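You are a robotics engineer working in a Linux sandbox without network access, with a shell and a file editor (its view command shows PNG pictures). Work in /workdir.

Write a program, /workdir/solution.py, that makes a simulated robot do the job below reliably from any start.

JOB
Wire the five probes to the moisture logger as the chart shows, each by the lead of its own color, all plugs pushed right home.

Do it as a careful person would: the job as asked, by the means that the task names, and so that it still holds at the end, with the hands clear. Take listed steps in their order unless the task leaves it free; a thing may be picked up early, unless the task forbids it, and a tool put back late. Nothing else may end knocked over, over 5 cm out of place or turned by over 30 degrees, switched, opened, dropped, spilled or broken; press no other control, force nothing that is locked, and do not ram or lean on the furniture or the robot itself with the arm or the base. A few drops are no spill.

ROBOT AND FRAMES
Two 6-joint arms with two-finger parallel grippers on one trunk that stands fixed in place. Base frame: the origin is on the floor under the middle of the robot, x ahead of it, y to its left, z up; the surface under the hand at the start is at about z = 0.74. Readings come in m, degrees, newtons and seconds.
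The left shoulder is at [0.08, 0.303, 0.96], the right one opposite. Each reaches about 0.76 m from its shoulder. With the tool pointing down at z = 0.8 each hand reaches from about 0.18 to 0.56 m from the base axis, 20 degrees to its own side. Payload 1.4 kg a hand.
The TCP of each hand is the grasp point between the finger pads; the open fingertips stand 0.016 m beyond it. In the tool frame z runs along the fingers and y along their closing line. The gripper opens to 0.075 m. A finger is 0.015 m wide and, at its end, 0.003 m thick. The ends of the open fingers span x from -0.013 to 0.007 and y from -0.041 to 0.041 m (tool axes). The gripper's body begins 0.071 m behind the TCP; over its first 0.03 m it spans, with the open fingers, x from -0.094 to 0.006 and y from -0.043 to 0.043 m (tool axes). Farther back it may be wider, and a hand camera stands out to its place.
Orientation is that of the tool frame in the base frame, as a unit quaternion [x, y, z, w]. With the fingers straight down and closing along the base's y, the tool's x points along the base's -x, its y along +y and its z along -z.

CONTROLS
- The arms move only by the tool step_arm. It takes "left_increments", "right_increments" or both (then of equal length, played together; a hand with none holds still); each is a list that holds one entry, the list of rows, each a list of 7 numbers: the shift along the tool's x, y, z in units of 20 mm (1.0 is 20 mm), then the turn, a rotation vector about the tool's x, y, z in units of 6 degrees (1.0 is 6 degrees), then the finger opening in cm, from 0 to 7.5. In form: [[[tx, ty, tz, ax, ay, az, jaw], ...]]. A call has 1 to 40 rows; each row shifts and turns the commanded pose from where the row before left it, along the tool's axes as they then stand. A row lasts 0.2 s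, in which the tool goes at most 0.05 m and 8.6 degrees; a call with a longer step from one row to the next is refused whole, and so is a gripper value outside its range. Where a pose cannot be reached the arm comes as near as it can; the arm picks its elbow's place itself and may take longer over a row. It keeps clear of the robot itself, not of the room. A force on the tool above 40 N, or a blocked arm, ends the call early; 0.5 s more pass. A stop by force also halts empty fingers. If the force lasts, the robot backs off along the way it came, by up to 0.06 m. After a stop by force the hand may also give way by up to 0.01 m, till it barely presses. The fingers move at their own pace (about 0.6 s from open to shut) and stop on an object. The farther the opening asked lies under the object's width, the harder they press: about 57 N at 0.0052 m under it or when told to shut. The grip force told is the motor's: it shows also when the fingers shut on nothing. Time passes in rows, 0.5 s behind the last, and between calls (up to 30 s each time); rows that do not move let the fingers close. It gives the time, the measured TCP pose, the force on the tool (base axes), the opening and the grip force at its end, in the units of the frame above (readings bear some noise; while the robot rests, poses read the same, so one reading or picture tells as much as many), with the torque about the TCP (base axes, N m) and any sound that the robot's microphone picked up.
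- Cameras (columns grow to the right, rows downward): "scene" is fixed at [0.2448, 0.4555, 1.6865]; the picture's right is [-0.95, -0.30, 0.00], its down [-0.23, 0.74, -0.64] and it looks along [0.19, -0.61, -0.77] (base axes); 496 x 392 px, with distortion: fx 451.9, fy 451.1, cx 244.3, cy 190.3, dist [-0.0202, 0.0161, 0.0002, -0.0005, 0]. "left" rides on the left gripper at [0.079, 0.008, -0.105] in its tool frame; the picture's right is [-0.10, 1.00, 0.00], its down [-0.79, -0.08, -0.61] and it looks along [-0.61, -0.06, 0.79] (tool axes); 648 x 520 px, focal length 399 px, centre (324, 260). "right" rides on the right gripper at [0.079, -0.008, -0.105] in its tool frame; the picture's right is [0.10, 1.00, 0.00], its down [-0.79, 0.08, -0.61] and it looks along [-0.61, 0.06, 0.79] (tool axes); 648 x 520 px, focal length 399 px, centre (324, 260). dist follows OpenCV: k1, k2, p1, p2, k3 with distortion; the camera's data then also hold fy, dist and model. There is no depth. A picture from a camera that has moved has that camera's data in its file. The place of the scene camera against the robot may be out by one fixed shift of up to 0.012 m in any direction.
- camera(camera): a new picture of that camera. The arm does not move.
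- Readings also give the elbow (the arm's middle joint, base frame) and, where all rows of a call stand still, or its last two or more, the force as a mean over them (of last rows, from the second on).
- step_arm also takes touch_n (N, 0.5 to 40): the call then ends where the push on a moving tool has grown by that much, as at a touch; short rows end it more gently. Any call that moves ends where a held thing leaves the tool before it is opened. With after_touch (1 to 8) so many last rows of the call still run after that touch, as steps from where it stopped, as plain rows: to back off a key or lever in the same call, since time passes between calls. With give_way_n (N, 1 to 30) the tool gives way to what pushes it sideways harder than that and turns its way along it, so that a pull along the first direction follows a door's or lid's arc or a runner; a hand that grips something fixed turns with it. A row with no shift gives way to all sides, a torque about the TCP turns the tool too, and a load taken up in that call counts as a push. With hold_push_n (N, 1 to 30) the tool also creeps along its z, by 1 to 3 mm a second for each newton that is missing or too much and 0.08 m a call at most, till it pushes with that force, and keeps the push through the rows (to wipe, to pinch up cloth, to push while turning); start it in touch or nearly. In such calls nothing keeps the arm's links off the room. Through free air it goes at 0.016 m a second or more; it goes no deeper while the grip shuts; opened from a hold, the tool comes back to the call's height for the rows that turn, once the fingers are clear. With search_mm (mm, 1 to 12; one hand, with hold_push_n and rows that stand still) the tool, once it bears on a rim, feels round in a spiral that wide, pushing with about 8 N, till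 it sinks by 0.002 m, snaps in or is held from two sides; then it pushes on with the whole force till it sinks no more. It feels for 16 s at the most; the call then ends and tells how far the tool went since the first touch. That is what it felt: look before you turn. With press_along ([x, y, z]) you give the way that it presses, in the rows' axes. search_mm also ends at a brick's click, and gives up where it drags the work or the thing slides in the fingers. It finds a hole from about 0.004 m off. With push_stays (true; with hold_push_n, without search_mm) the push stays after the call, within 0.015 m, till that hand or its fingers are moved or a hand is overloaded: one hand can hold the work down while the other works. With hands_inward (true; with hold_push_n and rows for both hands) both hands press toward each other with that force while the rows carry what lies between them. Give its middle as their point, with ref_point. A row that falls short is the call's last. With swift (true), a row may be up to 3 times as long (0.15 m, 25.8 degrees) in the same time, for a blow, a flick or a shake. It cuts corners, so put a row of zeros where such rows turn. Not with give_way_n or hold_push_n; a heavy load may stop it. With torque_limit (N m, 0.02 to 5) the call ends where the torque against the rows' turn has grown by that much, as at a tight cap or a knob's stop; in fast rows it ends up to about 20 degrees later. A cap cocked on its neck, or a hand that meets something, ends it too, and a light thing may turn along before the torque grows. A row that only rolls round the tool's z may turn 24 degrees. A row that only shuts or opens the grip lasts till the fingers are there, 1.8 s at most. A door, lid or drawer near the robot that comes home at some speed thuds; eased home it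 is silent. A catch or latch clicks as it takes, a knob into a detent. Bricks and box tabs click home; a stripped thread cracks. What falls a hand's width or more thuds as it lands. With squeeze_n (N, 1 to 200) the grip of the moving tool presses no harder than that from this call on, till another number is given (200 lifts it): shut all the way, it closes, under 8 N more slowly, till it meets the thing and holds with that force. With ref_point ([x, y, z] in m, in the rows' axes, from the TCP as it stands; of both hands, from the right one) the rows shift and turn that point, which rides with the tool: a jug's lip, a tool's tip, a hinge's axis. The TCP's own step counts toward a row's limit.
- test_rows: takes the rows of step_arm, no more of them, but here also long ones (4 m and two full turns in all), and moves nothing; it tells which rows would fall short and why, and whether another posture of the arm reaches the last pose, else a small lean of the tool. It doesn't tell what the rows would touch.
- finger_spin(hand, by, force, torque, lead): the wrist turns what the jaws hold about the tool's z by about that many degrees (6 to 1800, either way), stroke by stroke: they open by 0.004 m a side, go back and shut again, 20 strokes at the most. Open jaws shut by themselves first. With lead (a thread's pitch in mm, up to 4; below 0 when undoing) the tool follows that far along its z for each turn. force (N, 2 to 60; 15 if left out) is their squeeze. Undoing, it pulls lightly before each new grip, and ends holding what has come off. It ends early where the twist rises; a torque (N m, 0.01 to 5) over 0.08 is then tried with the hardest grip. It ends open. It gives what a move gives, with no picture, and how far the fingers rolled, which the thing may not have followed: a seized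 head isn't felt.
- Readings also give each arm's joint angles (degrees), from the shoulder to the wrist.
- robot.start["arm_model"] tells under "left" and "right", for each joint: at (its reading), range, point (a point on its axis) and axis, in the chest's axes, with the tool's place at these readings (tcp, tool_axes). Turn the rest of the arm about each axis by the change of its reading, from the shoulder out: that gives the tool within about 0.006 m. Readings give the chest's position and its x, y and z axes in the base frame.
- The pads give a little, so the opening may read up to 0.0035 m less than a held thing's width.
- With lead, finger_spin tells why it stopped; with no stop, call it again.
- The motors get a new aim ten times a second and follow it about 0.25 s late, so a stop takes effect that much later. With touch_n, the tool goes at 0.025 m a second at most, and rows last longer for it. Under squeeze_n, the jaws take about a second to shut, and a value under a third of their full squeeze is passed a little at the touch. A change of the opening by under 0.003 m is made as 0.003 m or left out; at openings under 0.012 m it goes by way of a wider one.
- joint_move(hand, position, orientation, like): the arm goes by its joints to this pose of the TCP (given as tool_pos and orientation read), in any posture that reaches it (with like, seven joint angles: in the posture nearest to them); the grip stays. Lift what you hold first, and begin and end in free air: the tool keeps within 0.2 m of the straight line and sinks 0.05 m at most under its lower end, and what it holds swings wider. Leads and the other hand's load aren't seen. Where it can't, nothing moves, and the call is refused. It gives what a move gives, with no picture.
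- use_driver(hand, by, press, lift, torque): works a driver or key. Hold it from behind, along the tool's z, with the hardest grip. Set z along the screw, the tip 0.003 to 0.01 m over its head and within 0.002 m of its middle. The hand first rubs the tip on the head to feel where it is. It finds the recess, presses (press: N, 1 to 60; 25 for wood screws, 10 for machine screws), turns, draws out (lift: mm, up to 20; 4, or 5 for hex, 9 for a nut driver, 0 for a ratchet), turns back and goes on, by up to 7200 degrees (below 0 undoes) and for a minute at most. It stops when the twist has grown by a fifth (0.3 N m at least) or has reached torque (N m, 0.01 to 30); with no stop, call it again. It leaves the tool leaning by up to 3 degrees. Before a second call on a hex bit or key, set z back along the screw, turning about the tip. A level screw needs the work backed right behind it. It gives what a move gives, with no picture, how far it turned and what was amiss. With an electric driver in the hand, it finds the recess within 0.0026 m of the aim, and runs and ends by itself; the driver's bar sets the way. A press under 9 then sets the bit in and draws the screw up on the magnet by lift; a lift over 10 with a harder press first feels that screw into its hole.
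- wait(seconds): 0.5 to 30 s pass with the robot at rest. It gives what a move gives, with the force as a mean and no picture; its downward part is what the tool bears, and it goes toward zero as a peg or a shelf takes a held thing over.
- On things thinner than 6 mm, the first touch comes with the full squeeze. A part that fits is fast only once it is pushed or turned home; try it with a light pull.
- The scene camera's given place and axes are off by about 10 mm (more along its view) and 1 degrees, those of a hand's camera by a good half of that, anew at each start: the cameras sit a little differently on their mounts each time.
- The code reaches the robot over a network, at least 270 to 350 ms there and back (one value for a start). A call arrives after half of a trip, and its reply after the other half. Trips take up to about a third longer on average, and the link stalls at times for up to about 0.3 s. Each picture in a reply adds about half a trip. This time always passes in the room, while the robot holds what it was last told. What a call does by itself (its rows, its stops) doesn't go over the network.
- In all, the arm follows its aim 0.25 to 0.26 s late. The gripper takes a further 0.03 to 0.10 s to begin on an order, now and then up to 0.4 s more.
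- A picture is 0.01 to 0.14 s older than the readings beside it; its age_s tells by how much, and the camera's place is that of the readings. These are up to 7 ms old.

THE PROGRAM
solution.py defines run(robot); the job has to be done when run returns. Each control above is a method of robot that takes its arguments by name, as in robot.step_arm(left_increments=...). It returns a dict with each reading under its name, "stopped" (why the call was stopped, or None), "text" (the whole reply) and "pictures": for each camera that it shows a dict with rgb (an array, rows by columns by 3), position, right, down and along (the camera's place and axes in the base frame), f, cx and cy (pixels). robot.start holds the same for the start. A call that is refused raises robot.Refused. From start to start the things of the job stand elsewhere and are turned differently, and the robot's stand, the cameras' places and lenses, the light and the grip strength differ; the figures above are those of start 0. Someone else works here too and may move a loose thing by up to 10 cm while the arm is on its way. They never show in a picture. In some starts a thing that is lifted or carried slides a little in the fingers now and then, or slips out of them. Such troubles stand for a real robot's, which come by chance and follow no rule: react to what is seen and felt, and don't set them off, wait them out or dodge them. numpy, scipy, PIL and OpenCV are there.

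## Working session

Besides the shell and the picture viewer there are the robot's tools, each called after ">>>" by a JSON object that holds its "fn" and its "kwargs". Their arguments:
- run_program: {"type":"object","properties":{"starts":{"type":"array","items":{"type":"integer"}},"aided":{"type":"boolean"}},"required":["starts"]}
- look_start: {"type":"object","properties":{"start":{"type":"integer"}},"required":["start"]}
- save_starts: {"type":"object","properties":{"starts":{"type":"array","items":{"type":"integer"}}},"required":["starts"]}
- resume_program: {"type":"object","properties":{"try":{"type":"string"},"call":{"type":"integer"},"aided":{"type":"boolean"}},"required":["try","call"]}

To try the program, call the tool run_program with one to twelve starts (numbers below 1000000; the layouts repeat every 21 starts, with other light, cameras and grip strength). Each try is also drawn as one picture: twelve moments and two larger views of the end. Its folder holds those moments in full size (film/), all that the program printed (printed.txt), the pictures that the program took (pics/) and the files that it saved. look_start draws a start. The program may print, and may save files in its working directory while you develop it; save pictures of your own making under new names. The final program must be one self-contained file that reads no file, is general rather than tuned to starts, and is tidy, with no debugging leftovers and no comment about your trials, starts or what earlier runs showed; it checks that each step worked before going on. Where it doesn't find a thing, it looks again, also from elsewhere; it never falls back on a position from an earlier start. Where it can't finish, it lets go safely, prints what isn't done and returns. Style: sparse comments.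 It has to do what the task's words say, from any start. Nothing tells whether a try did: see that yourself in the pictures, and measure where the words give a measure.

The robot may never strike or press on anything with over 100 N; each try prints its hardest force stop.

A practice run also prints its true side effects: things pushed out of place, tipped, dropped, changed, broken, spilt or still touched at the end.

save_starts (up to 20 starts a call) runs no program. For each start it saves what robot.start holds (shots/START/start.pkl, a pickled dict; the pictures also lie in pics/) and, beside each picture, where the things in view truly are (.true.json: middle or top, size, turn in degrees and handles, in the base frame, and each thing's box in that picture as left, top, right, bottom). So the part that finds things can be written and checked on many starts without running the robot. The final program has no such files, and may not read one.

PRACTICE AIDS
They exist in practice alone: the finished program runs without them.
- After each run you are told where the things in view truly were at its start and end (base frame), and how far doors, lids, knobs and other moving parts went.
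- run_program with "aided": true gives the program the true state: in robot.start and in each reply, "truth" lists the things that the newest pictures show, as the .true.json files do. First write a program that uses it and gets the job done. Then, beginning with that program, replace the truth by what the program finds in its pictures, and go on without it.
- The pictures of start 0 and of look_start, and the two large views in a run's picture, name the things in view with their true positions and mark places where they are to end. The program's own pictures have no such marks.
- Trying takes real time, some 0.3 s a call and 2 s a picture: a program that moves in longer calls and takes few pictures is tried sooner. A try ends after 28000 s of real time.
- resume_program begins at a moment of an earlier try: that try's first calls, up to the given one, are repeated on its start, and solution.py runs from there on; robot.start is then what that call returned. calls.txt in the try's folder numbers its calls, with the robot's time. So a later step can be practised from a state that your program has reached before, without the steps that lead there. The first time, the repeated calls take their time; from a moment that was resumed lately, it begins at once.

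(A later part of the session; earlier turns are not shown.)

```bash
cd /workdir; cat src/job.py
```

```text
class Unfinished(Exception):
    pass


class Job:
    def __init__(self, robot):
        self.robot = robot
        self.arms = [Arm(robot, side) for side in ("left", "right")]
        self.bench = Bench()
        self.busy = None

    def park(self, arm):
        outward = heading(60 * arm.sign)
        p = arm.base + 0.3 * outward + 1.05 * UP
        arm.travel(p, arm.upright(p, -outward, 25))

    def use(self, arm):
        if self.busy not in (None, arm):
            self.park(self.busy)
        self.busy = arm
        return arm

    def nearest(self, point):
        return min(self.arms, key=lambda arm: norm(arm.base - flat(point)) - 0.06 * (arm is self.busy))

    def glance(self, target, distance=0.3, roll=0, arm=None):
        """A picture from above the target, or None if no arm gets there."""
        arm = arm or self.nearest(target)
        inward = unit(arm.base - flat(target))
        for lean, extra in sorted(itertools.product(range(0, 55, 6), range(-100, 101, 20)),
                                  key=lambda c: c[0] + abs(c[1]) / 2):
            R = arm.upright(target, turn(UP * np.radians(roll + extra)) @ inward, lean)
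            eye, axes = arm.eye(np.zeros(3), R)
            sight = axes @ unit([0, -0.3, 1])
            p = target - sight * max(distance, (0.9 + eye[2] - target[2]) / max(-sight[2], 0.3)) - eye
            if arm.margin(p, R) > 4:
                if arm.held is None:
                    arm.jaw = 7.5
                self.use(arm).travel(p, R)
                return arm.look()
        return None

    def survey(self):
        """Find the logger, the probes, the table's rim and the leads, and calibrate both arms on the way."""
        bench, sights, tips = self.bench, [], []

        def note(view):
            if view is not None:
                sights.append((view, find_rings(view), find_sockets(view)))

        self.park(self.arms[1])
        for arm in self.arms:
            for bearing, radius, lean in ((50, 0.3, 3), (30, 0.42, 10), (0, 0.42, 10), (0, 0.23, 0),
                                          (-40, 0.29, 3), (-32, 0.42, 10)):
                outward = heading(bearing * arm.sign)
                p = arm.base + radius * outward + UP
                self.use(arm).travel(p, arm.upright(p, -outward, lean))
                note(arm.look())
        for attempt in range(6):
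            points = max((view.on_plane(rings, PORT_Z) for view, rings, _ in sights[::-1]),
                         key=lambda points: len(points) + 10 * (row_of_ports(points) is not None))
            if row_of_ports(points) is not None:
                bench.set_ports(points[row_of_ports(points)])
                break
            if len(points):
                note(self.glance(np.median(points, axis=0), 0.36, (0, 40, -40)[attempt % 3]))
        else:
            raise Unfinished("the logger was not found")
        ports = bench.ports()
        main = self.nearest(ports[2])
        for arm in sorted(self.arms, key=lambda arm: arm is main):
            if arm is main:
                shots = [(ports[0], 0.24, 70), (ports[1], 0.22, 10), (ports[2] + [0.06, 0, 0], 0.32, 0),
                         (ports[3], 0.22, -20), (ports[4], 0.24, -75)]
            else:
                end = ports[0 if arm.sign > 0 else 4]
                shots = [(end + [0.05, 0, 0], 0.3, 50), (end, 0.28, 0), (end + [0.1, 0.1 * arm.sign, 0], 0.28, -60)]
            for shot in shots:
                note(self.glance(*shot, arm))
            own = [view for view, _, _ in sights if view.arm is arm]
            pixels = find_fingertips(own)
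            if pixels is not None:
                tips.append((own[0], pixels))
        bench.guess_sockets(sights)
        for loose in (True, False):
            bench.calibrate(self.arms, tips, sights, loose)
        views = [view for view, _, _ in sights]
        bench.map_table(views)
        lid = bench.lid()
        bench.lid_pattern = pattern(max(views, key=lambda view: view.shows(lid).mean() - norm(view.origin - ports[2]) / 2), lid)
        for colour in COLOURS:
            bench.plugs[colour] = merge_plugs(views, colour, bench)
        for colour in COLOURS:
            bench.cords[colour] = trace_cord(views, colour, bench)[0]
        self.study_chart(main)

    def study_chart(self, arm):
        for aside, lean in itertools.product((0, 0.15, -0.15, 0.3, -0.3), (38, 46)):
            outward = unit(flat(self.bench.ports()[2]) + [0.4, aside, 0] - arm.base)
            p = arm.base + 0.36 * outward + 1.05 * UP
            arm.jaw = 0
            self.use(arm).travel(p, arm.upright(p, -outward, lean))
            self.bench.wiring = read_chart(arm.look())
            if self.bench.wiring:
                return
        raise Unfinished("the chart could not be read")

    def locate(self, colour, count):
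        """Look for so many loose plugs of a lead: where they were last, then all over the table."""
        bench, views = self.bench, []
        known = [centre for centre, _ in bench.plugs[colour]] + list(bench.cords[colour][::10])
        middle = at_height(bench.ports()[2], TABLE)
        spots = [middle + [x, y, 0] for x in (0, 0.27) for y in np.arange(-0.5, 0.51, 0.25)]
        spots.sort(key=lambda spot: norm(spot - (known[0] if known else middle)))
        plugs = []
        for k, target in enumerate(known + spots):
            if k >= len(known) and len(plugs) >= count:
                break
            if k < len(known) and any(view.shows(target + circle(0.03, 8)).all() and bench.in_sight(view, target) for view in views):
                continue
            views += filter(None, [self.glance(target)])
            plugs = merge_plugs(views, colour, bench)[:count]
        bench.plugs[colour] = plugs
        cord = trace_cord(views, colour, bench)
        bench.cords[colour] = cord[0]
        log('located', colour, [(c * 1000, a * 100) for c, a in plugs], len(cord[0]), [t['centre'] for t in true_plugs(views[-1], colour)])
        return cord

    def plan_plugging(self, colour, end):
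        """The best way to pick up a loose plug of this lead and to stand it up for its hole, or None."""
        bench, best = self.bench, (np.inf, None, None)
        hole = bench.hole(colour, end)
        for k, (centre, axis) in enumerate(bench.plugs[colour]):
            anchor = bench.hole(colour, "port") if end == "probe" else bench.plugs[colour][k - 1][0]
            if end == "port" and norm(anchor - hole) > 0.33:
                dragged = np.linspace(anchor, at_height(hole, anchor[2]) + 0.27 * unit(flat(anchor - hole)), 10)
                if bench.clearance(dragged).min() < 0.025:
                    continue
                anchor = dragged[-1]
            for arm in self.arms:
                seat, goal = min((plan_seat(arm, bench, hole, held_at(angle))[0] + (angle - 22) / 3, angle)
                                 for angle in (22, 28, 34, 40))
                grasp = plan_grasp(arm, bench, (centre[None], axis[None], np.zeros(1)), PLUG_RADIUS, PIN_FIRST_ANGLES)
                if seat + grasp.cost < best[0]:
                    held = 90 - np.degrees(np.arctan2(grasp.tilt[0, 2], grasp.tilt[2, 2]))
                    cost = seat + grasp.cost + plan_pivot(arm, bench, held, goal, centre, anchor)[0]
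                    log('  option', arm.side, centre * 1000, 'seat', round(seat, 1), goal, 'grasp', round(grasp.cost, 1), round(held), 'total', round(cost, 1))
                    if cost < best[0]:
                        best = cost, grasp, (held, goal, anchor)
        return best

    def grasp(self, grasp, colour, squeeze):
        """Come down on a plug or a cord, looking at it twice, and shut the fingers. False if it is not in them."""
        arm, centre, axis = self.use(grasp.arm), grasp.centre, grasp.axis
        arm.jaw = 100 * grasp.opening
        log('grasp', arm.side, centre * 1000, 'cost', round(grasp.cost, 1), Rot.from_matrix(grasp.tilt).as_euler('ZXY', degrees=True), grasp.opening)
        for gap, go in ((HOVER, arm.travel), (0.024, arm.move)):
            p, R = grasp_pose(centre, axis, grasp.radius, grasp.tilt)
            go(p - gap * R[:, 2], R)
            view = arm.look()
            if grasp.radius == PLUG_RADIUS:
                seen = [plug[:2] for plug in find_plugs(view, colour, self.bench) if plug[1] @ axis > 0.7]
            else:
                seen = [(point, way * np.sign(way @ axis)) for point, way, _ in zip(*find_cord(view, colour, self.bench))]
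            seen = sorted((rod for rod in seen if norm(rod[0] - centre) < 0.02), key=lambda rod: norm(rod[0] - centre))
            log('  seen', [(r[0] * 1000, r[1] * 100) for r in seen[:1]])
            if seen:
                centre, axis = seen[0][0], unit(sum(rod[1] for rod in seen[:3]))
            elif gap == HOVER:
                return False
        p, R = grasp_pose(centre, axis, grasp.radius, grasp.tilt)
        p = p - 0.002 * axis * (grasp.radius == PLUG_RADIUS)
        arm.move(p - 0.014 * R[:, 2], R, rest=1)
        arm.trim(p - 0.014 * R[:, 2], R)
        arm.move(p - 0.002 * UP, R, 0.006)
        log('  off', R.T @ (arm.pose()[0] - p) * 1000)
        arm.grip(0, squeeze_n=squeeze)
        arm.grip(0, 2)
        arm.move(p - HOVER * R[:, 2], R, 0.015)
        return abs(arm.opening - 2 * grasp.radius + 0.001) < 0.0025

    def let_go(self, arm, opening=0.024):
        arm.held = None
        arm.grip(100 * opening)
        p, R = arm.pose()
        arm.move(p + 0.05 * UP, R, 0.012, 0)

    def carry(self, colour, cord):
        """Lift a lead clear of everything and lay it out beside the logger."""
        bench, options = self.bench, []
        points, axes, room, way = cord
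        some = np.unique(np.rint(points / 0.015), axis=0, return_index=True)[1]
        rods = points[some], axes[some], 40 * np.maximum(0.24 - way[some], 0) + 300 * np.maximum(0.02 - room[some], 0)
        for arm in self.arms:
            grasps = [plan_grasp(arm, bench, (centre[None], axis[None], np.array([6.0])), PLUG_RADIUS, PLUG_ANGLES)
                      for centre, axis in bench.plugs[colour]]
            grasp = min(grasps + [plan_grasp(arm, bench, rods, CORD_RADIUS, CORD_ANGLES)], key=lambda grasp: grasp.cost)
            if grasp.arm:
                by_plug = grasp.radius == PLUG_RADIUS
                short = 0.02 if by_plug else min(way[some][grasp.which] + 0.01, LEAD_LENGTH / 2)
                cost, places, toward = plan_lay(arm, bench, colour, short, by_plug)
                log('  carry option', arm.side, round(grasp.cost, 1), round(cost, 1), round(short, 2))
                options.append((grasp.cost + cost, grasp, places, toward))
        cost, grasp, places, toward = min(options, key=lambda option: option[0], default=[np.inf] * 4)
        if cost == np.inf:
            raise Unfinished(f"the {colour} lead is out of reach")
        arm = grasp.arm
        if not self.grasp(grasp, colour, 20):
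            return self.let_go(arm)
        top = places[0, 2] + 0.09
        p, R = arm.pose()
        outward = unit(flat(p) - arm.base)
        side = turn(np.cross(-UP, R[:, 2])).T @ R[:, 0]
        lifted = next(pose for pose in (hanging_pose(arm, at_height(p, top) - back * outward, side)
                                        for back in np.arange(0, 0.3, 0.01)) if arm.margin(*pose) > 3)
        above = hanging_pose(arm, at_height(places[0], top), toward)
        held = arm.follow(arm.line((p, R), lifted, 0.02))
        spy(self, arm, colour)
        held = held and arm.play(arm.leading(np.linspace(arm.q, arm.joints(*above), 25)), 5)
        spy(self, arm, colour)
        held = held and arm.follow(arm.line(above, hanging_pose(arm, places[0], toward), 0.02))
        for part in np.array_split(places, 3):
            spy(self, arm, colour)
            held = held and arm.follow([hanging_pose(arm, p, toward) for p in part])
        spy(self, arm, colour)
        self.let_go(arm)
        bench.plugs[colour], bench.cords[colour] = [], at_height(places[3:], TABLE)

    def track_logger(self, view):
        """Keep the logger's place true to this picture. Returns how far it was off."""
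        bench = self.bench
        wide = (0.23, 0.15)
        fits = [(*match(pattern(view, bench.lid(skew, wide)), bench.lid_pattern), skew) for skew in range(-30, 31, 3)]
        score, shift, skew = max(fits, key=lambda fit: fit[0] - abs(fit[2]) / 300)
        log('  logger', round(float(score), 2), shift, skew, 'share', view.shows(bench.lid()).mean().round(2))
        return 0

    def stand_up(self, arm, colour, held, goal, anchor):
        """Lever the loosely held plug against a wall until it points nearly along the fingers."""
        plug = find_held(arm.look(), colour, np.arange(held - 12, held + 13, 4))
        if plug is None:
            return False
        cost, wall = plan_pivot(arm, self.bench, held, goal, arm.pose()[0], anchor)
        log('wall', wall[0] * 1000, wall[1] * 100, round(cost, 1))
        p, R = pivot_path(*wall, held, goal, 0, 2)[0]
        extra = plug[0] @ plug[1] - PINCH @ plug[1] + 0.002 - LEVER
        arm.travel(p - 0.02 * wall[1] + 0.05 * UP, R)
        self.track_logger(arm.look())
        arm.move(p - 0.015 * wall[1], R, rest=0)
        arm.follow(pivot_path(*wall, held, goal, 0.02 - extra / 2, 15))
        p, R = arm.pose()
        arm.move(p - 0.02 * wall[1], R, 0.01, 0)
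        arm.move(p - 0.05 * wall[1] + 0.06 * UP, R)
        arm.grip(0, 2, squeeze_n=200)
        view = arm.look()
        find_held(view, colour, np.arange(60, 100, 4))
        arm.held = find_held(view, colour, np.arange(4, 52, 4))
        return arm.held is not None

    def insert(self, arm, colour, end):
        bench = self.bench
        hole = bench.hole(colour, end)
        cost, R = plan_seat(arm, bench, hole, arm.held)
        log('seat', round(cost, 1), hole * 1000)
        arm.held = true_axis(self, arm, colour, hole, R)
        cost, R = plan_seat(arm, bench, hole, arm.held)
        arm.travel(hole + 0.025 * UP - R @ arm.held[0], R)
        view = arm.look()
        away = unit(flat(hole - view.origin))
        for height, reach in ((0.009, 0.012), (0.005, 0.005)):
            seen = find_hole(view, hole, reach)
            log('  hole', None if seen is None else (seen - hole) * 1000)
            if seen is not None:
                hole = seen
                patch = pattern(view, level_grid(hole, 0, (0.018, 0.018), 0.0003))
            elif reach > 0.01:
                return False
            arm.move(hole + height * UP + 0.003 * away - R @ arm.held[0], R, 0.008, 1)
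            arm.trim(hole + height * UP + 0.003 * away - R @ arm.held[0], R)
            view = arm.look()

        def offset():
            view = arm.look()
            score, shift = match(pattern(view, level_grid(hole, 0, (0.028, 0.028), 0.0003)), patch)
            miss = view.on_plane(view.project(view.p + view.R @ arm.held[0]), hole[2]) - hole - 0.0003 * np.r_[shift, 0]
            log('  offset', np.array([miss @ away, miss @ np.cross(UP, away)]) * 1000, 'score', round(float(score), 2), 'shift', shift * 0.3, 'tip', (arm.tip() - hole) * 1000, true_held(view, colour))
            return miss

        arm.move(hole + 0.003 * away - 0.001 * UP - R @ arm.held[0], R, 0.004, 0)
        for _ in range(5):
            z = arm.tip()[2]
            arm.press(-3.5 * UP)
            if z - arm.tip()[2] < 0.0007:
                break
        miss = offset()
        for bias in (0, -0.0015, 0.0015, -0.003):
            drag = 0.5
            for _ in range(14):
                error = miss - bias * away
                if norm(error) < 0.0006 or drag > 2.4:
                    break
                arm.press(-3.5 * UP - unit(error) * (drag + 120 * min(norm(error), 0.004)))
                miss, last = offset(), miss
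                drag += 0.4 * (norm(miss - last) < 0.0004)
                log('   drag', round(drag, 1))
            for force in range(7, 29, 3):
                arm.press(-force * UP, 2)
                log('  push', force)
                if "snap" in arm.text:
                    log('  SNAP', force)
                    arm.press(-(force + 2) * UP, 2)
                    arm.press(0 * UP, 2)
                    offset()
                    return True
                miss = offset()
                if force > 9 and miss @ away > -0.003:
                    break
            else:
                p, R = arm.pose()
                pivot = hole - 0.004 * UP
                for a, b in ((4, 0), (-4, 0), (0, 4), (0, -4), (8, 0), (-8, 0)):
                    tilt = turn(np.radians(a) * np.cross(UP, away) + np.radians(b) * away)
                    arm.press(-20 * UP, 2, arm.joints(pivot + tilt @ (p - pivot), tilt @ R))
                    log('  wiggle', a, b)
                    if "snap" in arm.text:
                        log('  SNAP', a, b)
                        arm.press(0 * UP, 2)
                        offset()
                        return True
                    miss = offset()
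            arm.press(-3 * UP, 2)
            miss = offset()
        return False

    def wire(self, colour):
        bench = self.bench
        for _ in range(8):
            ends = [end for end in ENDS if (colour, end) not in bench.seated]
            if not ends:
                return
            checkpoint(self)
            cord = self.locate(colour, len(ends))
            cost, grasp, pivot = self.plan_plugging(colour, ends[0])
            if cost > 30:
                self.carry(colour, cord)
                continue
            arm = grasp.arm
            if self.grasp(grasp, colour, 5) and self.stand_up(arm, colour, *pivot) and self.insert(arm, colour, ends[0]):
                bench.seated.add((colour, ends[0]))
                bench.plugs[colour] = [plug for plug in bench.plugs[colour] if norm(plug[0] - grasp.centre) > 0.005]
                bench.cords[colour] = np.zeros((0, 3))
                log('SEATED', colour, ends[0])
            else:
                raise Unfinished('step failed')
            self.let_go(arm)


def run(robot):
    job = Job(Spy(robot)) if "arm_model" in robot.start and not RESUME else restore(robot)
    try:
        if not job.bench.wiring:
            job.survey()
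        for colour in ("blue", "yellow", "green", "red", "white"):
            job.wire(colour)
    except Unfinished as reason:
        print("Not finished:", reason)
    finally:
        dump(job)
```

```bash
cd /workdir; cat src/arm.py src/view.py src/dbg.py
```

```text
class Arm:
    """One arm. Its poses are true ones: the readings as corrected by the calibration."""

    def __init__(self, robot, side):
        self.robot, self.side = robot, side
        self.sign = 1 if side == "left" else -1
        self.kin = Kinematics(robot.start, side)
        self.base = flat(self.kin.point[0])
        self.errors = np.zeros(12)
        self.read(robot.start)
        p, R = self.aim = self.kin.forward(self.q)[:2]
        picture = robot.start["pictures"][side]
        self.mount = R.T @ (picture["position"] - p), R.T @ camera_axes(picture)
        self.jaw, self.held = 7.5, None

    def read(self, reply):
        side = self.side
        self.told = np.array(reply[side + "_tool_pos"]), Rot.from_quat(reply[side + "_orientation"]).as_matrix()
        self.q = self.kin.inverse(*self.told)
        if np.isnan(self.q).any():
            self.q = np.radians(reply[side + "_joint angles"])[JOINTS]
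        self.opening = reply[side + "_opening"]
        self.force = np.array(reply.get(side + "_mean force", reply[side + "_ft_force"]))
        self.text = reply["text"]

    def pose(self, q=None):
        return self.kin.forward((self.q if q is None else q) + self.errors[:6])[:2]

    def eye(self, p, R):
        return p + R @ (self.mount[0] + self.errors[6:9]), R @ turn(self.errors[9:]) @ self.mount[1]

    def joints(self, p, R):
        return self.kin.inverse(p, R) - self.errors[:6]

    def margin(self, p, R):
        return self.kin.margin(self.joints(p, R))

    def upright(self, p, toward, lean=0.0):
        """Fingers down, the camera to one side, then leant so that the fingers point away from the base."""
        return turn(np.cross(unit(flat(p) - self.base), UP) * np.radians(lean)) @ frame(-UP, toward)

    def look(self):
        view = View(self.robot.camera(camera=self.side)["pictures"][self.side], self)
        self.q = view.q
        trace(view)
        return view

    def play(self, track, rest=2, **options):
        """Command a row of joint angles, as finely as the rows ask. False if the arm was stopped."""
        poses, last = [], self.kin.inverse(*self.aim)
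        for q in track:
            probe = [self.kin.forward(last + (q - last) * u)[:2] for u in np.linspace(0, 1, 9)]
            need = max(max(norm(b[0] - a[0]) / 0.036, np.degrees(norm(turn_of(a[1].T @ b[1]))) / 7)
                       for a, b in zip(probe, probe[1:]))
            count = max(int(np.ceil(8 * need)), 1)
            poses += [self.kin.forward(last + (q - last) * k / count)[:2] for k in range(1, count + 1)]
            last = q
        poses += (poses[-1:] or [self.aim]) * rest
        for k in range(0, len(poses), 40):
            rows = []
            for p, R in poses[k:k + 40]:
                shift, spin = self.aim[1].T @ (p - self.aim[0]), np.degrees(turn_of(self.aim[1].T @ R))
                rows.append([float(v) for v in (*shift / 0.02, *spin / 6, self.jaw)])
                self.aim = p, R
            reply = self.robot.step_arm(**{self.side + "_increments": [rows]}, **options)
            self.read(reply)
            trace(self, reply)
            if reply["stopped"] or "out of reach" in reply["text"]:
                self.settle()
                return False
        return True

    def settle(self):
        """Make the commanded pose known again after a call that ended early."""
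        p, R = self.aim = self.told
        try:
            self.read(self.robot.joint_move(hand=self.side, position=p.tolist(),
                                            orientation=Rot.from_matrix(R).as_quat().tolist()))
        except self.robot.Refused:
            pass

    def leading(self, track):
        """The aims that bring the joints, which lag by their friction, along a track."""
        aims, q, aim = [], self.q, self.kin.inverse(*self.aim)
        for target in track:
            moves = np.abs(target - q) > np.radians(0.08)
            aim = np.where(moves, target + np.where(target > q, LAG_RISING, LAG_FALLING), aim)
            q = np.where(moves, target, q)
            aims.append(aim)
        return aims

    def line(self, start, end, step):
        (p0, R0), (p1, R1) = start, end
        spin = turn_of(R0.T @ R1)
        count = int(np.ceil(max(norm(p1 - p0) / step, np.degrees(norm(spin)) / 6, 1)))
        return [(p0 + (p1 - p0) * k / count, R0 @ turn(spin * k / count)) for k in range(1, count + 1)]

    def follow(self, poses, rest=2):
        track = [self.joints(*pose) for pose in poses]
        return self.play(self.leading([q for q in track if self.kin.margin(q) > -6]), rest)

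    def move(self, p, R=None, step=0.025, rest=2):
        now = self.pose()
        return self.follow(self.line(now, (p, now[1] if R is None else R), step), rest)

    def swing(self, p, R, rest=3):
        return self.play(self.leading([self.joints(p, R)]), rest)

    def travel(self, p, R):
        """Go up, across above all that stands on the table, and down."""
        def raised(p, R):
            rise = max(TRAVEL_Z - hand_at(p, R, self.opening)[:, 2].min(), 0)
            places = p + rise * (UP + np.outer(np.arange(0, 1.01, 0.1), unit(self.base - flat(p))))
            return places[np.minimum(self.margin(places, R), 2).argmax()], R

        now = self.pose()
        first, last = raised(*now), raised(p, R)
        track = np.linspace(self.joints(*first), self.joints(*last), 40)
        if np.isnan(track).any():
            return False
        count = np.degrees(np.abs(track[-1] - track[0]) * [1.5, 1.5, 1.5, 1, 1, 1]).max() / 6
        across = [raised(*self.pose(q)) for q in np.linspace(track[0], track[-1], int(count) + 2)[1:]]
        return self.follow(self.line(now, first, 0.03) + across + self.line(last, (p, R), 0.025))

    def trim(self, p, R, tries=2):
        """Take out what the joints' friction has left of a move to this pose."""
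        target = self.joints(p, R)
        for _ in range(tries):
            aim, miss = self.kin.inverse(*self.aim), target - self.q
            if norm(self.pose()[0] - p) < 0.0012:
                break
            lag = np.where(miss > 0, LAG_RISING, LAG_FALLING)
            aim = np.where(abs(miss) < np.radians(0.08), aim, np.where((aim - self.q) / lag > 0.4, aim + miss, target + 0.85 * lag))
            self.play([aim], 1)

    def press(self, force, rows=1, q=None):
        """Aim the joints so far beyond where they stand that the held plug's tip bears with this force."""
        p, R, points = self.kin.forward(self.q)
        axes = np.array([turn_of(self.kin.forward(self.q + 1e-3 * step)[1] @ R.T) for step in np.eye(6)]) / 1e-3
        spring = np.cross(axes, p + R @ self.held[0] - points) @ force / STIFFNESS
        q = self.q if q is None else q
        aim = q + spring + np.clip(2 * spring + 10 * (q - self.q), LAG_FALLING, LAG_RISING)
        return self.play(np.linspace(self.kin.inverse(*self.aim), aim, rows + 1)[1:], 1)

    def nudge(self, shift):
        return self.play([self.kin.inverse(self.aim[0] + shift, self.aim[1])], 1)

    def tip(self):
        p, R = self.pose()
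        return p + R @ self.held[0]

    def grip(self, jaw, rest=1, **options):
        self.jaw = jaw
        return self.play([], rest, **options)


class View:
    """A picture of a hand camera, placed by that arm's calibration."""

    def __init__(self, picture, arm):
        self.arm, self.opening, self.held = arm, arm.opening, arm.held
        self.rgb = np.ascontiguousarray(picture["rgb"][..., :3])
        self.focal, self.centre = float(picture["f"]), np.array([picture["cx"], picture["cy"]], float)
        self.size = np.array(self.rgb.shape[1::-1])
        self.tone = np.log(cv2.GaussianBlur(self.rgb.astype(np.float32), (0, 0), 0.7) + 8)
        self.warm, self.cool = self.tone[..., 0] - self.tone[..., 1], self.tone[..., 2] - self.tone[..., 1]
        self.bright = self.tone.max(axis=2)
        self.table = (self.warm < -0.17) & (self.cool > -0.3) & (self.cool < 0.12)
        self.level = np.median(self.bright[self.table]) if self.table.any() else 4.5
        R = camera_axes(picture) @ arm.mount[1].T
        self.q = arm.kin.inverse(np.array(picture["position"]) - R @ arm.mount[0], R)
        if np.isnan(self.q).any():
            self.q = arm.q
        self.place()

    def place(self):
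        self.p, self.R = self.arm.pose(self.q)
        self.origin, self.axes = self.arm.eye(self.p, self.R)
        hidden = np.zeros(self.rgb.shape[:2], np.uint8)
        parts = [[(x, y, z) for x in (0.007, -0.094) for y in (-0.09, 0.09) for z in (-0.054, -0.1)]]
        for sign in (-1, 1):
            cuts = [[(x, sign * (self.opening / 2 + y), z) for x in (0.007, flank) for y in (0, thick + 0.002)]
                    for z, flank, thick in FINGER]
            parts += [a + b for a, b in zip(cuts, cuts[1:])]
        if self.held is not None:
            tip, axis = self.held
            ring = circle(1.0, 12) @ frame(axis, np.array([0.0, 1, 0])).T
            for radius, ends in ((PIN_RADIUS, (0, PIN_LENGTH)), (PLUG_RADIUS, (PIN_LENGTH, 0.06))):
                parts.append(np.vstack([tip - end * axis + radius * ring for end in ends]))
        for part in parts:
            cv2.fillConvexPoly(hidden, cv2.convexHull(np.int32(self.project(self.p + np.array(part) @ self.R.T))), 1)
        self.free = cv2.dilate(hidden, np.ones((5, 5), np.uint8)) == 0

    def project(self, points):
        c = (points - self.origin) @ self.axes
        return c[..., :2] / np.maximum(c[..., 2:], 1e-3) * self.focal + self.centre

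    def rays(self, uv):
        return (np.asarray(uv, float) - self.centre) / self.focal @ self.axes[:, :2].T + self.axes[:, 2]

    def on_plane(self, uv, z):
        d = self.rays(uv)
        return self.origin + d * (z - self.origin[2]) / np.minimum(d[..., 2:], -1e-3)

    def inside(self, uv, margin=0):
        return np.all((uv >= margin) & (uv < self.size - 1 - margin), axis=-1)

    def shows(self, points):
        uv = self.project(points)
        return self.inside(uv, 2) & (sample(self.free, uv) > 0.5)

    def shade(self, colour):
        """An image that is above zero where the picture has that colour."""
        warm, cool = self.warm, self.cool
        if colour == "white":
            terms = [0.2 - abs(warm), 0.2 - abs(cool + 0.04), self.bright - self.level - 0.2]
        else:
            terms = {"blue": [cool - 0.25], "green": [-cool - 0.3, -warm - 0.25], "red": [warm - 0.45, cool + 0.45],
                     "yellow": [-cool - 0.42, warm + 0.2, 0.27 - warm],
                     "wood": [warm - 0.15, -cool - 0.15]}[colour]
        return np.min(terms, axis=0)

    def tint(self, colour):
        """An image that goes evenly from 0 on the table to about 1 on a lead of that colour."""
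        if colour == "white":
            return 0.8 * (self.bright - self.level) + 1.2 * (self.warm + 0.37)
        if colour == "red":
            return (self.warm + 0.37) / 1.4
        return (self.cool + 0.06) / {"blue": 0.65, "green": -0.55, "yellow": -0.8}[colour]

    def from_above(self, z, cell=0.001):
        """Points of a level grid under the camera, and where each lies in the picture."""
        half = 1.25 * (self.origin[2] - z)
        steps = np.arange(-half, half, cell)
        points = np.dstack(np.meshgrid(steps, steps, [0.0], indexing="ij")) + at_height(self.origin, z)
        return points, self.project(points)


def camera_axes(picture):
    return Rot.from_matrix(np.column_stack([picture[k] for k in ("right", "down", "along")])).as_matrix()


def sample(image, uv):
    places = np.clip(uv, -9, 9999).astype(np.float32).reshape(-1, 2)
    grid = np.resize(places, (max(-(-len(places) // 1000), 1), 1000, 2))
    out = cv2.remap(np.float32(image), grid, None, cv2.INTER_LINEAR, borderMode=cv2.BORDER_REPLICATE)
    return out.reshape((-1,) + image.shape[2:])[:len(places)].reshape(np.shape(uv)[:-1] + image.shape[2:])


def peaks(score, least, size):
    score = np.float32(score)
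    return np.nonzero((score > least) & (score == cv2.dilate(score, np.ones((size, size), np.uint8))))


def hoop(*radii):
    n = max(radii)
    kernel = np.zeros((2 * n + 1, 2 * n + 1), np.uint8)
    for radius in radii:
        kernel[tuple(np.rint(circle(radius, 24)[:, :2].T + n).astype(int))] = 1
    return kernel


def fit_outline(view, image, outline, x, spread, reaches=(6, 3, 2), least=0.1):
    """Move a model until its outline lies on edges of the image.

    outline(x) gives points of the outline and points just outside them, where the image is lower;
    spread is how far each of the model's numbers may be off. Returns x and which points lie on an edge.
    """
    x = first = np.array(x, float)
    for reach in reaches:
        uv, outer = (view.project(points) for points in outline(x))
        normal = (outer - uv) / np.maximum(lengths(outer - uv), 1e-9)[:, None]
        steps = np.arange(-reach - 1, reach + 1.01, 0.5)
        profile = sample(image, uv[:, None] + steps[:, None] * normal[:, None])
        drop = profile[:, :-4] - profile[:, 4:]
        weight = np.maximum(drop - 0.7 * drop.max(axis=1, keepdims=True), 0) ** 2 + 1e-12
        weight *= np.abs(np.arange(drop.shape[1]) - drop.argmax(axis=1)[:, None]) <= 3
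        shift = weight @ steps[2:-2] / weight.sum(axis=1)
        seen = (drop.max(axis=1) > least) & view.inside(uv, 3)
        edge = np.sum(uv * normal, axis=1) + shift

        def misses(y):
            return np.sum(view.project(outline(y)[0]) * normal, axis=1) - edge

        x = least_squares(lambda y: np.r_[misses(y)[seen], (y - first) / spread], x, x_scale=spread,
                          loss="cauchy", f_scale=max(0.6, reach / 4), max_nfev=12).x
    return x, seen & (np.abs(misses(x)) < 1.0)


import os, pickle, time
np.set_printoptions(precision=1,suppress=True,linewidth=250)
_LOG=open('log.txt','w') if not globals().get('OFFLINE') else None
_N=[0,0]
RESUME=open('/workdir/param').read().strip() if not globals().get('OFFLINE') else ''
VIEWS=[]
TRUTH={}
def log(*a):
    print(*a,file=_LOG,flush=True)
class Spy:
    def __init__(s,robot): s.r=robot; s.start=robot.start; s.Refused=robot.Refused
    def __getattr__(s,name):
        def f(**k):
            _N[0]+=1
            r=getattr(s.r,name)(**k)
            if name=='step_arm': _N[1]=_N[0]
            if name=='camera' and k['camera']!='scene':
                s.last=r; TRUTH['now']=r.get('truth',[]); TRUTH['pic']=r['pictures'][k['camera']]
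            return r
        return f
def trace(x,reply=None):
    if reply is None:
        x.n=_N[0]; x.truth=TRUTH.get('now'); x.picture=TRUTH.get('pic')
        VIEWS.append(dict(n=x.n,side=x.arm.side,opening=x.opening,errors=x.arm.errors.copy(),truth=x.truth,q=x.q,held=x.held,picture={k:v for k,v in x.picture.items() if k!='rgb'}))
        log(f'#{_N[0]} pic',x.arm.side,'p',x.p*1000)
    else:
        extra=[l for l in reply['text'].split('\n') if not any(w in l[:24] for w in ('t:','_tool_pos','_orientation','_ft_','_opening','_finger','_joint','_elbow','chest','_mean','joints allow')) or l.startswith('stopped')]
        log(f'#{_N[0]}',x.side,'t',reply['t'],'p',1000*x.pose()[0],'lag',1000*(x.aim[0]-x.told[0]),'F',x.force,'open',round(x.opening*1000,1),reply[x.side+'_finger_force'],extra or '')
def dump(job):
    pickle.dump(dict(views=VIEWS,start={k:v for k,v in job.robot.start.items()},errors={a.side:a.errors for a in job.arms},bench={k:v for k,v in job.bench.__dict__.items()}),open('state.pkl','wb'))
def true_plugs(view,colour):
    out=[]
    for t in view.truth or []:
        if t['name']==colour+' probe plug': out.append(t)
    return out
def true_held(view,colour):
    T=true_plugs(view,colour)
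    if not T: return ''
    t=min(T,key=lambda t:norm(np.array(t['centre'])-view.p))
    return f"true {t['centre']} tilt {t['tilt']} yaw {t['yaw']}"
def checkpoint(job):
    log('CHECKPOINT',_N[1])
    pickle.dump(dict(start=dict(job.robot.start),n=_N[1],busy=job.busy and job.busy.side,bench=job.bench.__dict__,arms=[{k:v for k,v in a.__dict__.items() if k not in ('robot','kin')} for a in job.arms]),open(f'ck{_N[1]}.pkl','wb'))
def restore(robot):
    S=pickle.load(open(RESUME,'rb')); spy=Spy(robot); spy.start=S['start']; job=Job(spy); _N[0]=_N[1]=S['n']
    job.bench.__dict__.update(S['bench'])
    for a,d in zip(job.arms,S['arms']):
        a.__dict__.update(d)
        if a.side==S['busy']: job.busy=a
    return job
def spy(job,arm,colour):
    v=arm.look(); T=job.robot.camera(camera='scene').get('truth',[])+(v.truth or [])
    off=job.__dict__.setdefault('off',None)
    lg=[t for t in T if 'logger' in t['name']]
    if lg: job.off=off=flat(job.bench.boxes()[0][0]-lg[0]['centre'])
    P={tuple(t['centre']) for t in T if t['name']==colour+' probe plug'}
    log('  SPY',v.n,'tcp',v.p*1000,'x',v.R[:,0]*100,'plugs rel',[(np.array(p)+(0 if off is None else off)-at_height(v.p,0))*1000 for p in P])
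def true_axis(job,arm,colour,hole,R):
    D=[]; p=at_height(hole,0.92)
    for k,rv in enumerate(([0,14,0],[0,-10,0],[12,0,0],[-12,0,0])):
        B=frame(-UP,flat(R[:,0])); Rk=turn(B@np.radians(rv))@R
        if arm.margin(p,Rk)<0: continue
        arm.travel(p,Rk); v=arm.look(); T=true_plugs(v,colour)
        if T: D.append((v.R,min(T,key=lambda t:norm(np.array(t['centre'])-v.p))['tilt']))
    ax=lambda x:unit([np.sin(x[0]),x[1],np.cos(x[0])])
    a0=np.arctan2(arm.held[1][0],arm.held[1][2])
    f=least_squares(lambda x:[np.degrees(np.arccos(-(Rk@ax(x))[2]))-t for Rk,t in D]+[x[0]-a0,x[1]],[a0,0.0])
    log('TRUEAXIS',v.n,colour,np.degrees(f.x),'resid',f.fun,'est',np.degrees([a0,arm.held[1][1]]))
    import json; json.dump(dict(n=v.n,colour=colour,x=f.x.tolist()),open(f'axis{v.n}.json','w'))
    tip,axis=arm.held; front=tip-0.014*axis
    return front+0.014*ax(f.x),ax(f.x)
```

```bash
cd /workdir; cat src/see.py
```

```text
def find_fingertips(views):
    """The pixels of the open fingertips: what is never table in any of the pictures is finger."""
    warm = np.min([cv2.GaussianBlur(view.warm, (0, 0), 0.8) for view in views], axis=0)
    tips = []
    for left, root in ((150, 130), (370, 470)):
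        part = warm[150:300, left:left + 130]
        mask = np.uint8(part > (np.median(part[:15]) + np.median(warm[310:340, root:root + 30])) / 2)
        count, labels, stats, _ = cv2.connectedComponentsWithStats(
            cv2.morphologyEx(mask, cv2.MORPH_OPEN, np.ones((3, 3))))
        if count < 2:
            return None
        v, u = np.nonzero(labels == 1 + stats[1:, 4].argmax())
        tips.append([left + u[v < v.min() + 5].mean(), 150 + v.min()])
    tips = np.array(tips)
    return tips if tips[:, 1].min() > 152 and 180 < norm(tips[0] - tips[1]) < 285 else None


def find_rings(view):
    """The pixels of the middles of the free ports: grey discs on black."""
    points, uv = view.from_above(PORT_Z)
    grey = view.tone.mean(axis=2)
    plan = sample(grey, uv)
    score = cv2.erode(plan * view.shows(points), hoop(6)) - cv2.dilate(plan, hoop(13))
    found = []
    for centre in points[peaks(cv2.GaussianBlur(score, (0, 0), 1), 0.2, 15)]:
        def outline(x):
            stretch = np.array([[1 + x[2], x[4], 0], [x[4], 1 + x[3], 0], [0, 0, 1]])
            return [centre + flat(x[:3]) + circle(PORT_RADIUS * k) @ stretch for k in (1, 1.01)]

        x, good = fit_outline(view, grey, outline, np.zeros(5), np.array([0.005, 0.005, 0.2, 0.2, 0.1]), (4, 2))
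        if good.mean() > 0.75:
            found.append(view.project(centre + flat(x[:3])))
    return np.reshape(found, (-1, 2))


def find_sockets(view):
    """The colour and the pixel of each free socket: an evenly coloured disc with a dark hole."""
    points, uv = view.from_above(SOCKET_Z)
    plan = sample(view.bright, uv)
    low, high = cv2.erode(plan, hoop(6, 10)), cv2.dilate(plan, hoop(6, 10))
    depth = np.maximum(low - cv2.GaussianBlur(plan, (0, 0), 0.8), 0) * (high - low < 0.3) * view.shows(points)
    found = []
    for i, j in zip(*peaks(depth, 0.12, 15)):
        rim = view.project(points[i, j] + circle(0.008, 12))
        colours = [c for c in COLOURS if np.mean(sample(view.shade(c), rim) > 0) > 0.8]
        near = np.s_[max(i - 3, 0):i + 4, max(j - 3, 0):j + 4]
        if colours:
            found.append((colours[0], np.average(uv[near].reshape(-1, 2), axis=0, weights=depth[near].ravel())))
    return found


def row_of_ports(points):
    """Which of the points are five in a row at the ports' pitch, from the robot's left to its right."""
    for first, last in itertools.permutations(points, 2):
        if first[1] > last[1] and abs(norm(last - first) / (4 * PORT_PITCH) - 1) < 0.15:
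            gaps = lengths(np.linspace(first, last, 5)[:, None] - points)
            if gaps.min(axis=1).max() < 0.006:
                return gaps.argmin(axis=1)
    return None


def marks_on(view, centre, axis, along, across=(0,)):
    """Pixels of a grid, given in mm along and across rods, as these face the camera."""
    side = np.cross(axis, centre - view.origin)
    side /= lengths(side)[..., None]
    grid = np.array(list(itertools.product(along, across))) / 1000
    return view.project(centre[..., None, :] + grid[:, :1] * axis[..., None, :] + grid[:, 1:] * side[..., None, :])


def plug_likeness(view, colour, centre, axis):
    """How well the body of a plug at each of these poses fills a patch of its colour: up to 2."""
    tint = view.tint(colour)
    core = marks_on(view, centre, axis, (-10, -5, 0, 5, 10))
    full = np.maximum(sample(tint, core).mean(axis=-1, keepdims=True), 0.6)

    def share(along, across):
        return np.clip(3 * sample(tint, marks_on(view, centre, axis, along, across)) / full - 1, 0, 1).mean(axis=-1)

    body = share((-12, -6, 0, 6, 12), (-4.5, 0, 4.5)) * np.minimum(
        1.6 * np.mean(sample(view.shade(colour), core) > 0, axis=-1), 1)
    return body + 0.5 * (1 - share((-10, 0, 10), (-9, 9))) + 0.5 * (1 - share((-19, 19), (-5, 5)))


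def cylinder_outline(view, centre, axis, radius, half, ends=(-1, 1)):
    sight = centre - view.origin
    across = unit(np.cross(axis, sight))
    bulge = np.cross(axis, across) * np.sign(sight @ axis)
    edge = [(centre + s * half * axis + k * radius * across, k * across)
            for s in np.linspace(-0.85, 0.85, 8) for k in (-1, 1)]
    edge += [(centre + k * half * axis + radius * (np.cos(a) * across + k * np.sin(a) * bulge), k * axis)
             for a in np.radians(np.linspace(40, 140, 8)) for k in ends]
    points, outward = np.array(edge).transpose(1, 0, 2)
    return points, points + 1e-4 * outward


def find_plugs(view, colour, bench, z=TABLE + PLUG_RADIUS):
    """The middle, the heading of the pin and the score of each plug that lies level at that height."""
    tint = view.tint(colour)
    width = cv2.distanceTransform(np.uint8((view.shade(colour) > -0.05) & (tint > 0.45)), cv2.DIST_L2, 5)
    v, u = peaks(width * view.free, 2, 3)
    points = view.on_plane(np.column_stack([u, v]), z)
    depth = (points - view.origin) @ view.axes[:, 2]
    radius = width[v, u] * depth / view.focal
    points = points[(radius > 0.0036) & (radius < 0.016) & (depth < 0.5) & bench.in_sight(view, points)][:1500]
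    axes = circle(1.0, 36)
    centres = points[:, None, None] + np.array([-0.005, 0, 0.005])[:, None, None] * axes
    centres, axes = centres.reshape(-1, 3), np.broadcast_to(axes, centres.shape).reshape(-1, 3)
    score = plug_likeness(view, colour, centres, axes)
    centres, axes, score = centres[score > 1.5], axes[score > 1.5], score[score > 1.5]
    relief, body, pin = (sample(view.bright, marks_on(view, centres, axes, along))
                         for along in ((-22, -20, -18), (-5, 0, 5), (20, 22, 24)))
    score += 0.5 * np.clip((np.minimum(body.mean(axis=1), pin.mean(axis=1)) - relief.min(axis=1)) / 0.8, 0, 1)
    if colour == "white":
        score -= np.maximum(0.4 - sample(view.table, marks_on(view, centres, axes, (-15, 0, 15), (-13, 13))).mean(axis=1), 0)
    found = []
    while len(score) and score.max() > 2.2 and len(found) < 4:
        centre, axis = centres[score.argmax()], axes[score.argmax()]

        def plug(x):
            return centre + flat(x), turn(UP * x[2]) @ axis

        x, good = fit_outline(view, np.clip(tint, 0.1, 0.9),
                              lambda x: cylinder_outline(view, *plug(x), PLUG_RADIUS, PLUG_HALF),
                              np.zeros(3), np.array([0.003, 0.003, 0.15]), (3, 2))
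        if good.mean() > 0.36 and view.shows(centre + np.outer([-0.022, 0, 0.022], axis)).all():
            found.append((*plug(x), score.max(), good.mean()))
        offset = centres - centre
        score[(abs(offset @ axis) < 0.028) & (abs(offset @ np.cross(UP, axis)) < 0.01)] = 0
    return found


def find_cord(view, colour, bench):
    """Points of a cord on the table, its direction there, and the width of bare table on both sides."""
    tint = view.tint(colour)
    v, u = np.nonzero((view.shade(colour) > -0.05) & (tint > 0.4) & view.free)
    points = view.on_plane(np.column_stack([u, v]), TABLE + 0.002)
    order = np.argsort(-tint[v, u])
    points = points[order][np.unique(np.rint(points[order] / 0.004), axis=0, return_index=True)[1]]
    points = points[((points - view.origin) @ view.axes[:, 2] < 0.5) & bench.in_sight(view, points)]
    centres, axes = np.broadcast_arrays(points[:, None], circle(1.0, 36)[:18])
    line = sample(tint, marks_on(view, centres, axes, (-8, -4, 0, 4, 8))).mean(axis=-1)
    line -= np.maximum(sample(tint, marks_on(view, centres, axes, (-4, 0, 4), (-5, 5))), 0).mean(axis=-1)
    axes = axes[np.arange(len(points)), line.argmax(axis=1)]
    steps = np.arange(7, 24, 2)
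    bare = sample(view.table, marks_on(view, points, axes, (-5, 5), np.r_[steps, -steps])) > 0.5
    room = 0.005 + 0.002 * np.cumprod(bare.reshape(len(points), 4, len(steps)).all(axis=1), axis=1).sum(axis=1)
    keep = (line.max(axis=1) > 0.35) & (room > 0.008)
    return points[keep], axes[keep], room[keep]


def merge_plugs(views, colour, bench):
    """The plugs that these pictures agree on, the surest first."""
    seen = [(centre, axis, (score - 2.1) * (0.3 + edges) * (unit(view.origin - centre)[2] / norm(view.origin - centre)) ** 2)
            for view in views for centre, axis, score, edges in find_plugs(view, colour, bench)]
    centres, axes, weights = (np.array(part) for part in zip(*seen)) if seen else np.zeros((3, 0))
    plugs = []
    while weights.any() and len(plugs) < 2:
        close = lengths(centres[:, None] - centres) < 0.012
        group = close[(close @ weights).argmax()]
        best = (weights * group).argmax()
        plugs.append((centres[best], axes[best] * np.sign((weights * group) @ axes @ axes[best])))
        weights[group] = 0
    return plugs


def trace_cord(views, colour, bench):
    """The points of the cord that hang together with the plugs: place, direction, room, way to the nearest tip."""
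    plugs = bench.plugs[colour]
    points, axes, room = (np.concatenate(part) for part in zip(*(find_cord(view, colour, bench) for view in views)))
    keep = np.unique(np.rint(points / 0.005), axis=0, return_index=True)[1]
    for centre, axis in itertools.chain(*bench.plugs.values()):
        keep = keep[lengths(points[keep] - centre - 0.003 * axis) > 0.03]
    if not plugs:
        return points[:0], axes[:0], room[:0], room[:0]
    nodes = np.vstack([centre - 0.024 * axis for centre, axis in plugs] + [points[keep]])
    gaps = lengths(nodes[:, None] - nodes)
    way = dijkstra(np.where(gaps < 0.025, gaps, 0), indices=range(len(plugs)), min_only=True)[len(plugs):]
    keep, way = keep[way < 0.45], way[way < 0.45]
    return points[keep], axes[keep], room[keep], way + 0.052


def read_chart(view):
    """The index of each colour's port. The rows run from port 1 down to port 5, each led by a disc of its colour."""
    coloured, discs = [colour for colour in COLOURS if colour != "white"], []
    for colour in coloured:
        width = cv2.distanceTransform(np.uint8((view.shade(colour) > 0) & view.free), cv2.DIST_L2, 5)
        v, u = peaks(cv2.GaussianBlur(width, (0, 0), 1.5), 5, 15)
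        discs.append(sorted(zip(u, v, width[v, u]), key=lambda disc: -disc[2])[:5])
    best = -np.inf, None
    for choice in map(np.array, itertools.product(*discs)):
        rays, radius = view.rays(choice[:, :2]), choice[:, 2].mean()
        order = np.argsort(-rays[:, 2] / lengths(rays))
        for gap in range(5) if choice[:, 2].min() > 0.75 * radius else ():
            rows = np.delete(np.arange(5), gap)
            step, first = np.polyfit(rows, choice[order, :2], 1)
            if lengths(first + np.outer(rows, step) - choice[order, :2]).max() < 0.3 * radius < norm(step) / 7 < radius / 2:
                white = sample(view.tone.min(axis=2), first + gap * step + circle(0.5 * radius, 12)[:, :2]).min()
                if white > best[0]:
                    best = white, {"white": gap, **{coloured[k]: int(row) for k, row in zip(order, rows)}}
    return best[1]


def find_held(view, colour, angles):
    """The tip and the axis, in the tool's axes, of a plug between the fingers, or None."""
    def plug(x):
        axis = unit([np.sin(x[0]), x[4], np.cos(x[0])])
        return PINCH + x[1] * axis + np.array([x[2] * axis[2], x[3], -x[2] * axis[0]]), axis

    def in_room(x):
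        centre, axis = plug(x)
        return view.p + view.R @ centre, view.R @ axis

    grid = np.array(list(itertools.product(np.radians(angles), np.arange(-0.008, 0.016, 0.0015), [0], [0], [0])))
    score = plug_likeness(view, colour, *(np.array(part) for part in zip(*map(in_room, grid))))
    if score.max() < 1.4:
        return None
    x, good = fit_outline(view, np.clip(view.tint(colour), 0, 0.9),
                          lambda x: cylinder_outline(view, *in_room(x), PLUG_RADIUS, PLUG_HALF),
                          grid[score.argmax()], np.array([0.2, 0.003, 0.0012, 0.0005, 0.02]), (5, 3, 2))
    centre, axis = plug(x)
    log('held', colour, 'alpha', np.degrees(x[0]).round(1), x[1:4] * 1000, np.degrees(x[4]).round(1), 'score', score.max().round(2), good.sum(), true_held(view, colour))
    return centre + (PLUG_HALF + PIN_LENGTH) * axis, axis


def level_grid(centre, yaw, half, cell):
    a, b = np.meshgrid(*(np.arange(-round(h / cell), round(h / cell) + 1) * cell for h in half), indexing="ij")
    return centre + a[..., None] * heading(yaw) + b[..., None] * heading(yaw + 90)


def pattern(view, points):
    """The fine detail that a picture shows on a level grid, and how far each place of it counts."""
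    plan = sample(view.tone, view.project(points))
    seen = cv2.GaussianBlur(np.float32(cv2.erode(np.uint8(view.shows(points)), np.ones((9, 9)))), (0, 0), 1.5)
    return (cv2.GaussianBlur(plan, (0, 0), 1) - cv2.GaussianBlur(plan, (0, 0), 2.5)) * seen[..., None], seen


def match(wide, patch):
    """How well a pattern fits in a wider one, and by how many cells it then lies off the middle."""
    def product(a, b):
        return cv2.matchTemplate(np.float32(a), np.float32(b), cv2.TM_CCORR)

    energy = np.sum(patch[0] ** 2, axis=2)
    shared = product(wide[1] ** 2, energy) + 0.1 * energy.sum()
    score = product(wide[0], patch[0]) / np.sqrt(shared * (abs(product(np.sum(wide[0] ** 2, axis=2), patch[1] ** 2)) + 0.1 * shared))
    i, j = np.add(np.unravel_index(score[1:-1, 1:-1].argmax(), np.subtract(score.shape, 2)), 1)
    fine = [np.clip((c - a) / max(4 * b - 2 * a - 2 * c, 1e-9), -1, 1) for a, b, c in (score[i - 1:i + 2, j], score[i, j - 1:j + 2])]
    return score[i, j], np.array([i, j]) + fine - np.array(score.shape) // 2


def find_hole(view, guess, reach):
    """The middle of the dark spot nearest to the guess, on the guess's level, or None."""
    points = level_grid(guess, 0, (reach + 0.004,) * 2, 0.0003)
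    plan = cv2.GaussianBlur(sample(view.bright, view.project(points)), (0, 0), 1)
    seen = cv2.erode(np.uint8(view.shows(points)), hoop(9)) * (lengths(points - guess) < reach)
    depth = (cv2.erode(plan, hoop(9)) - cv2.dilate(plan, hoop(1, 3))) * seen
    if depth.max() < 0.25:
        return None
    near = lengths(points - points[np.unravel_index(depth.argmax(), depth.shape)]) < 0.0028
    dark = np.maximum(np.median(plan[near]) / 2 + plan[near].min() / 2 + 0.1 - plan[near], 0)
    return np.average(points[near], axis=0, weights=dark)
```

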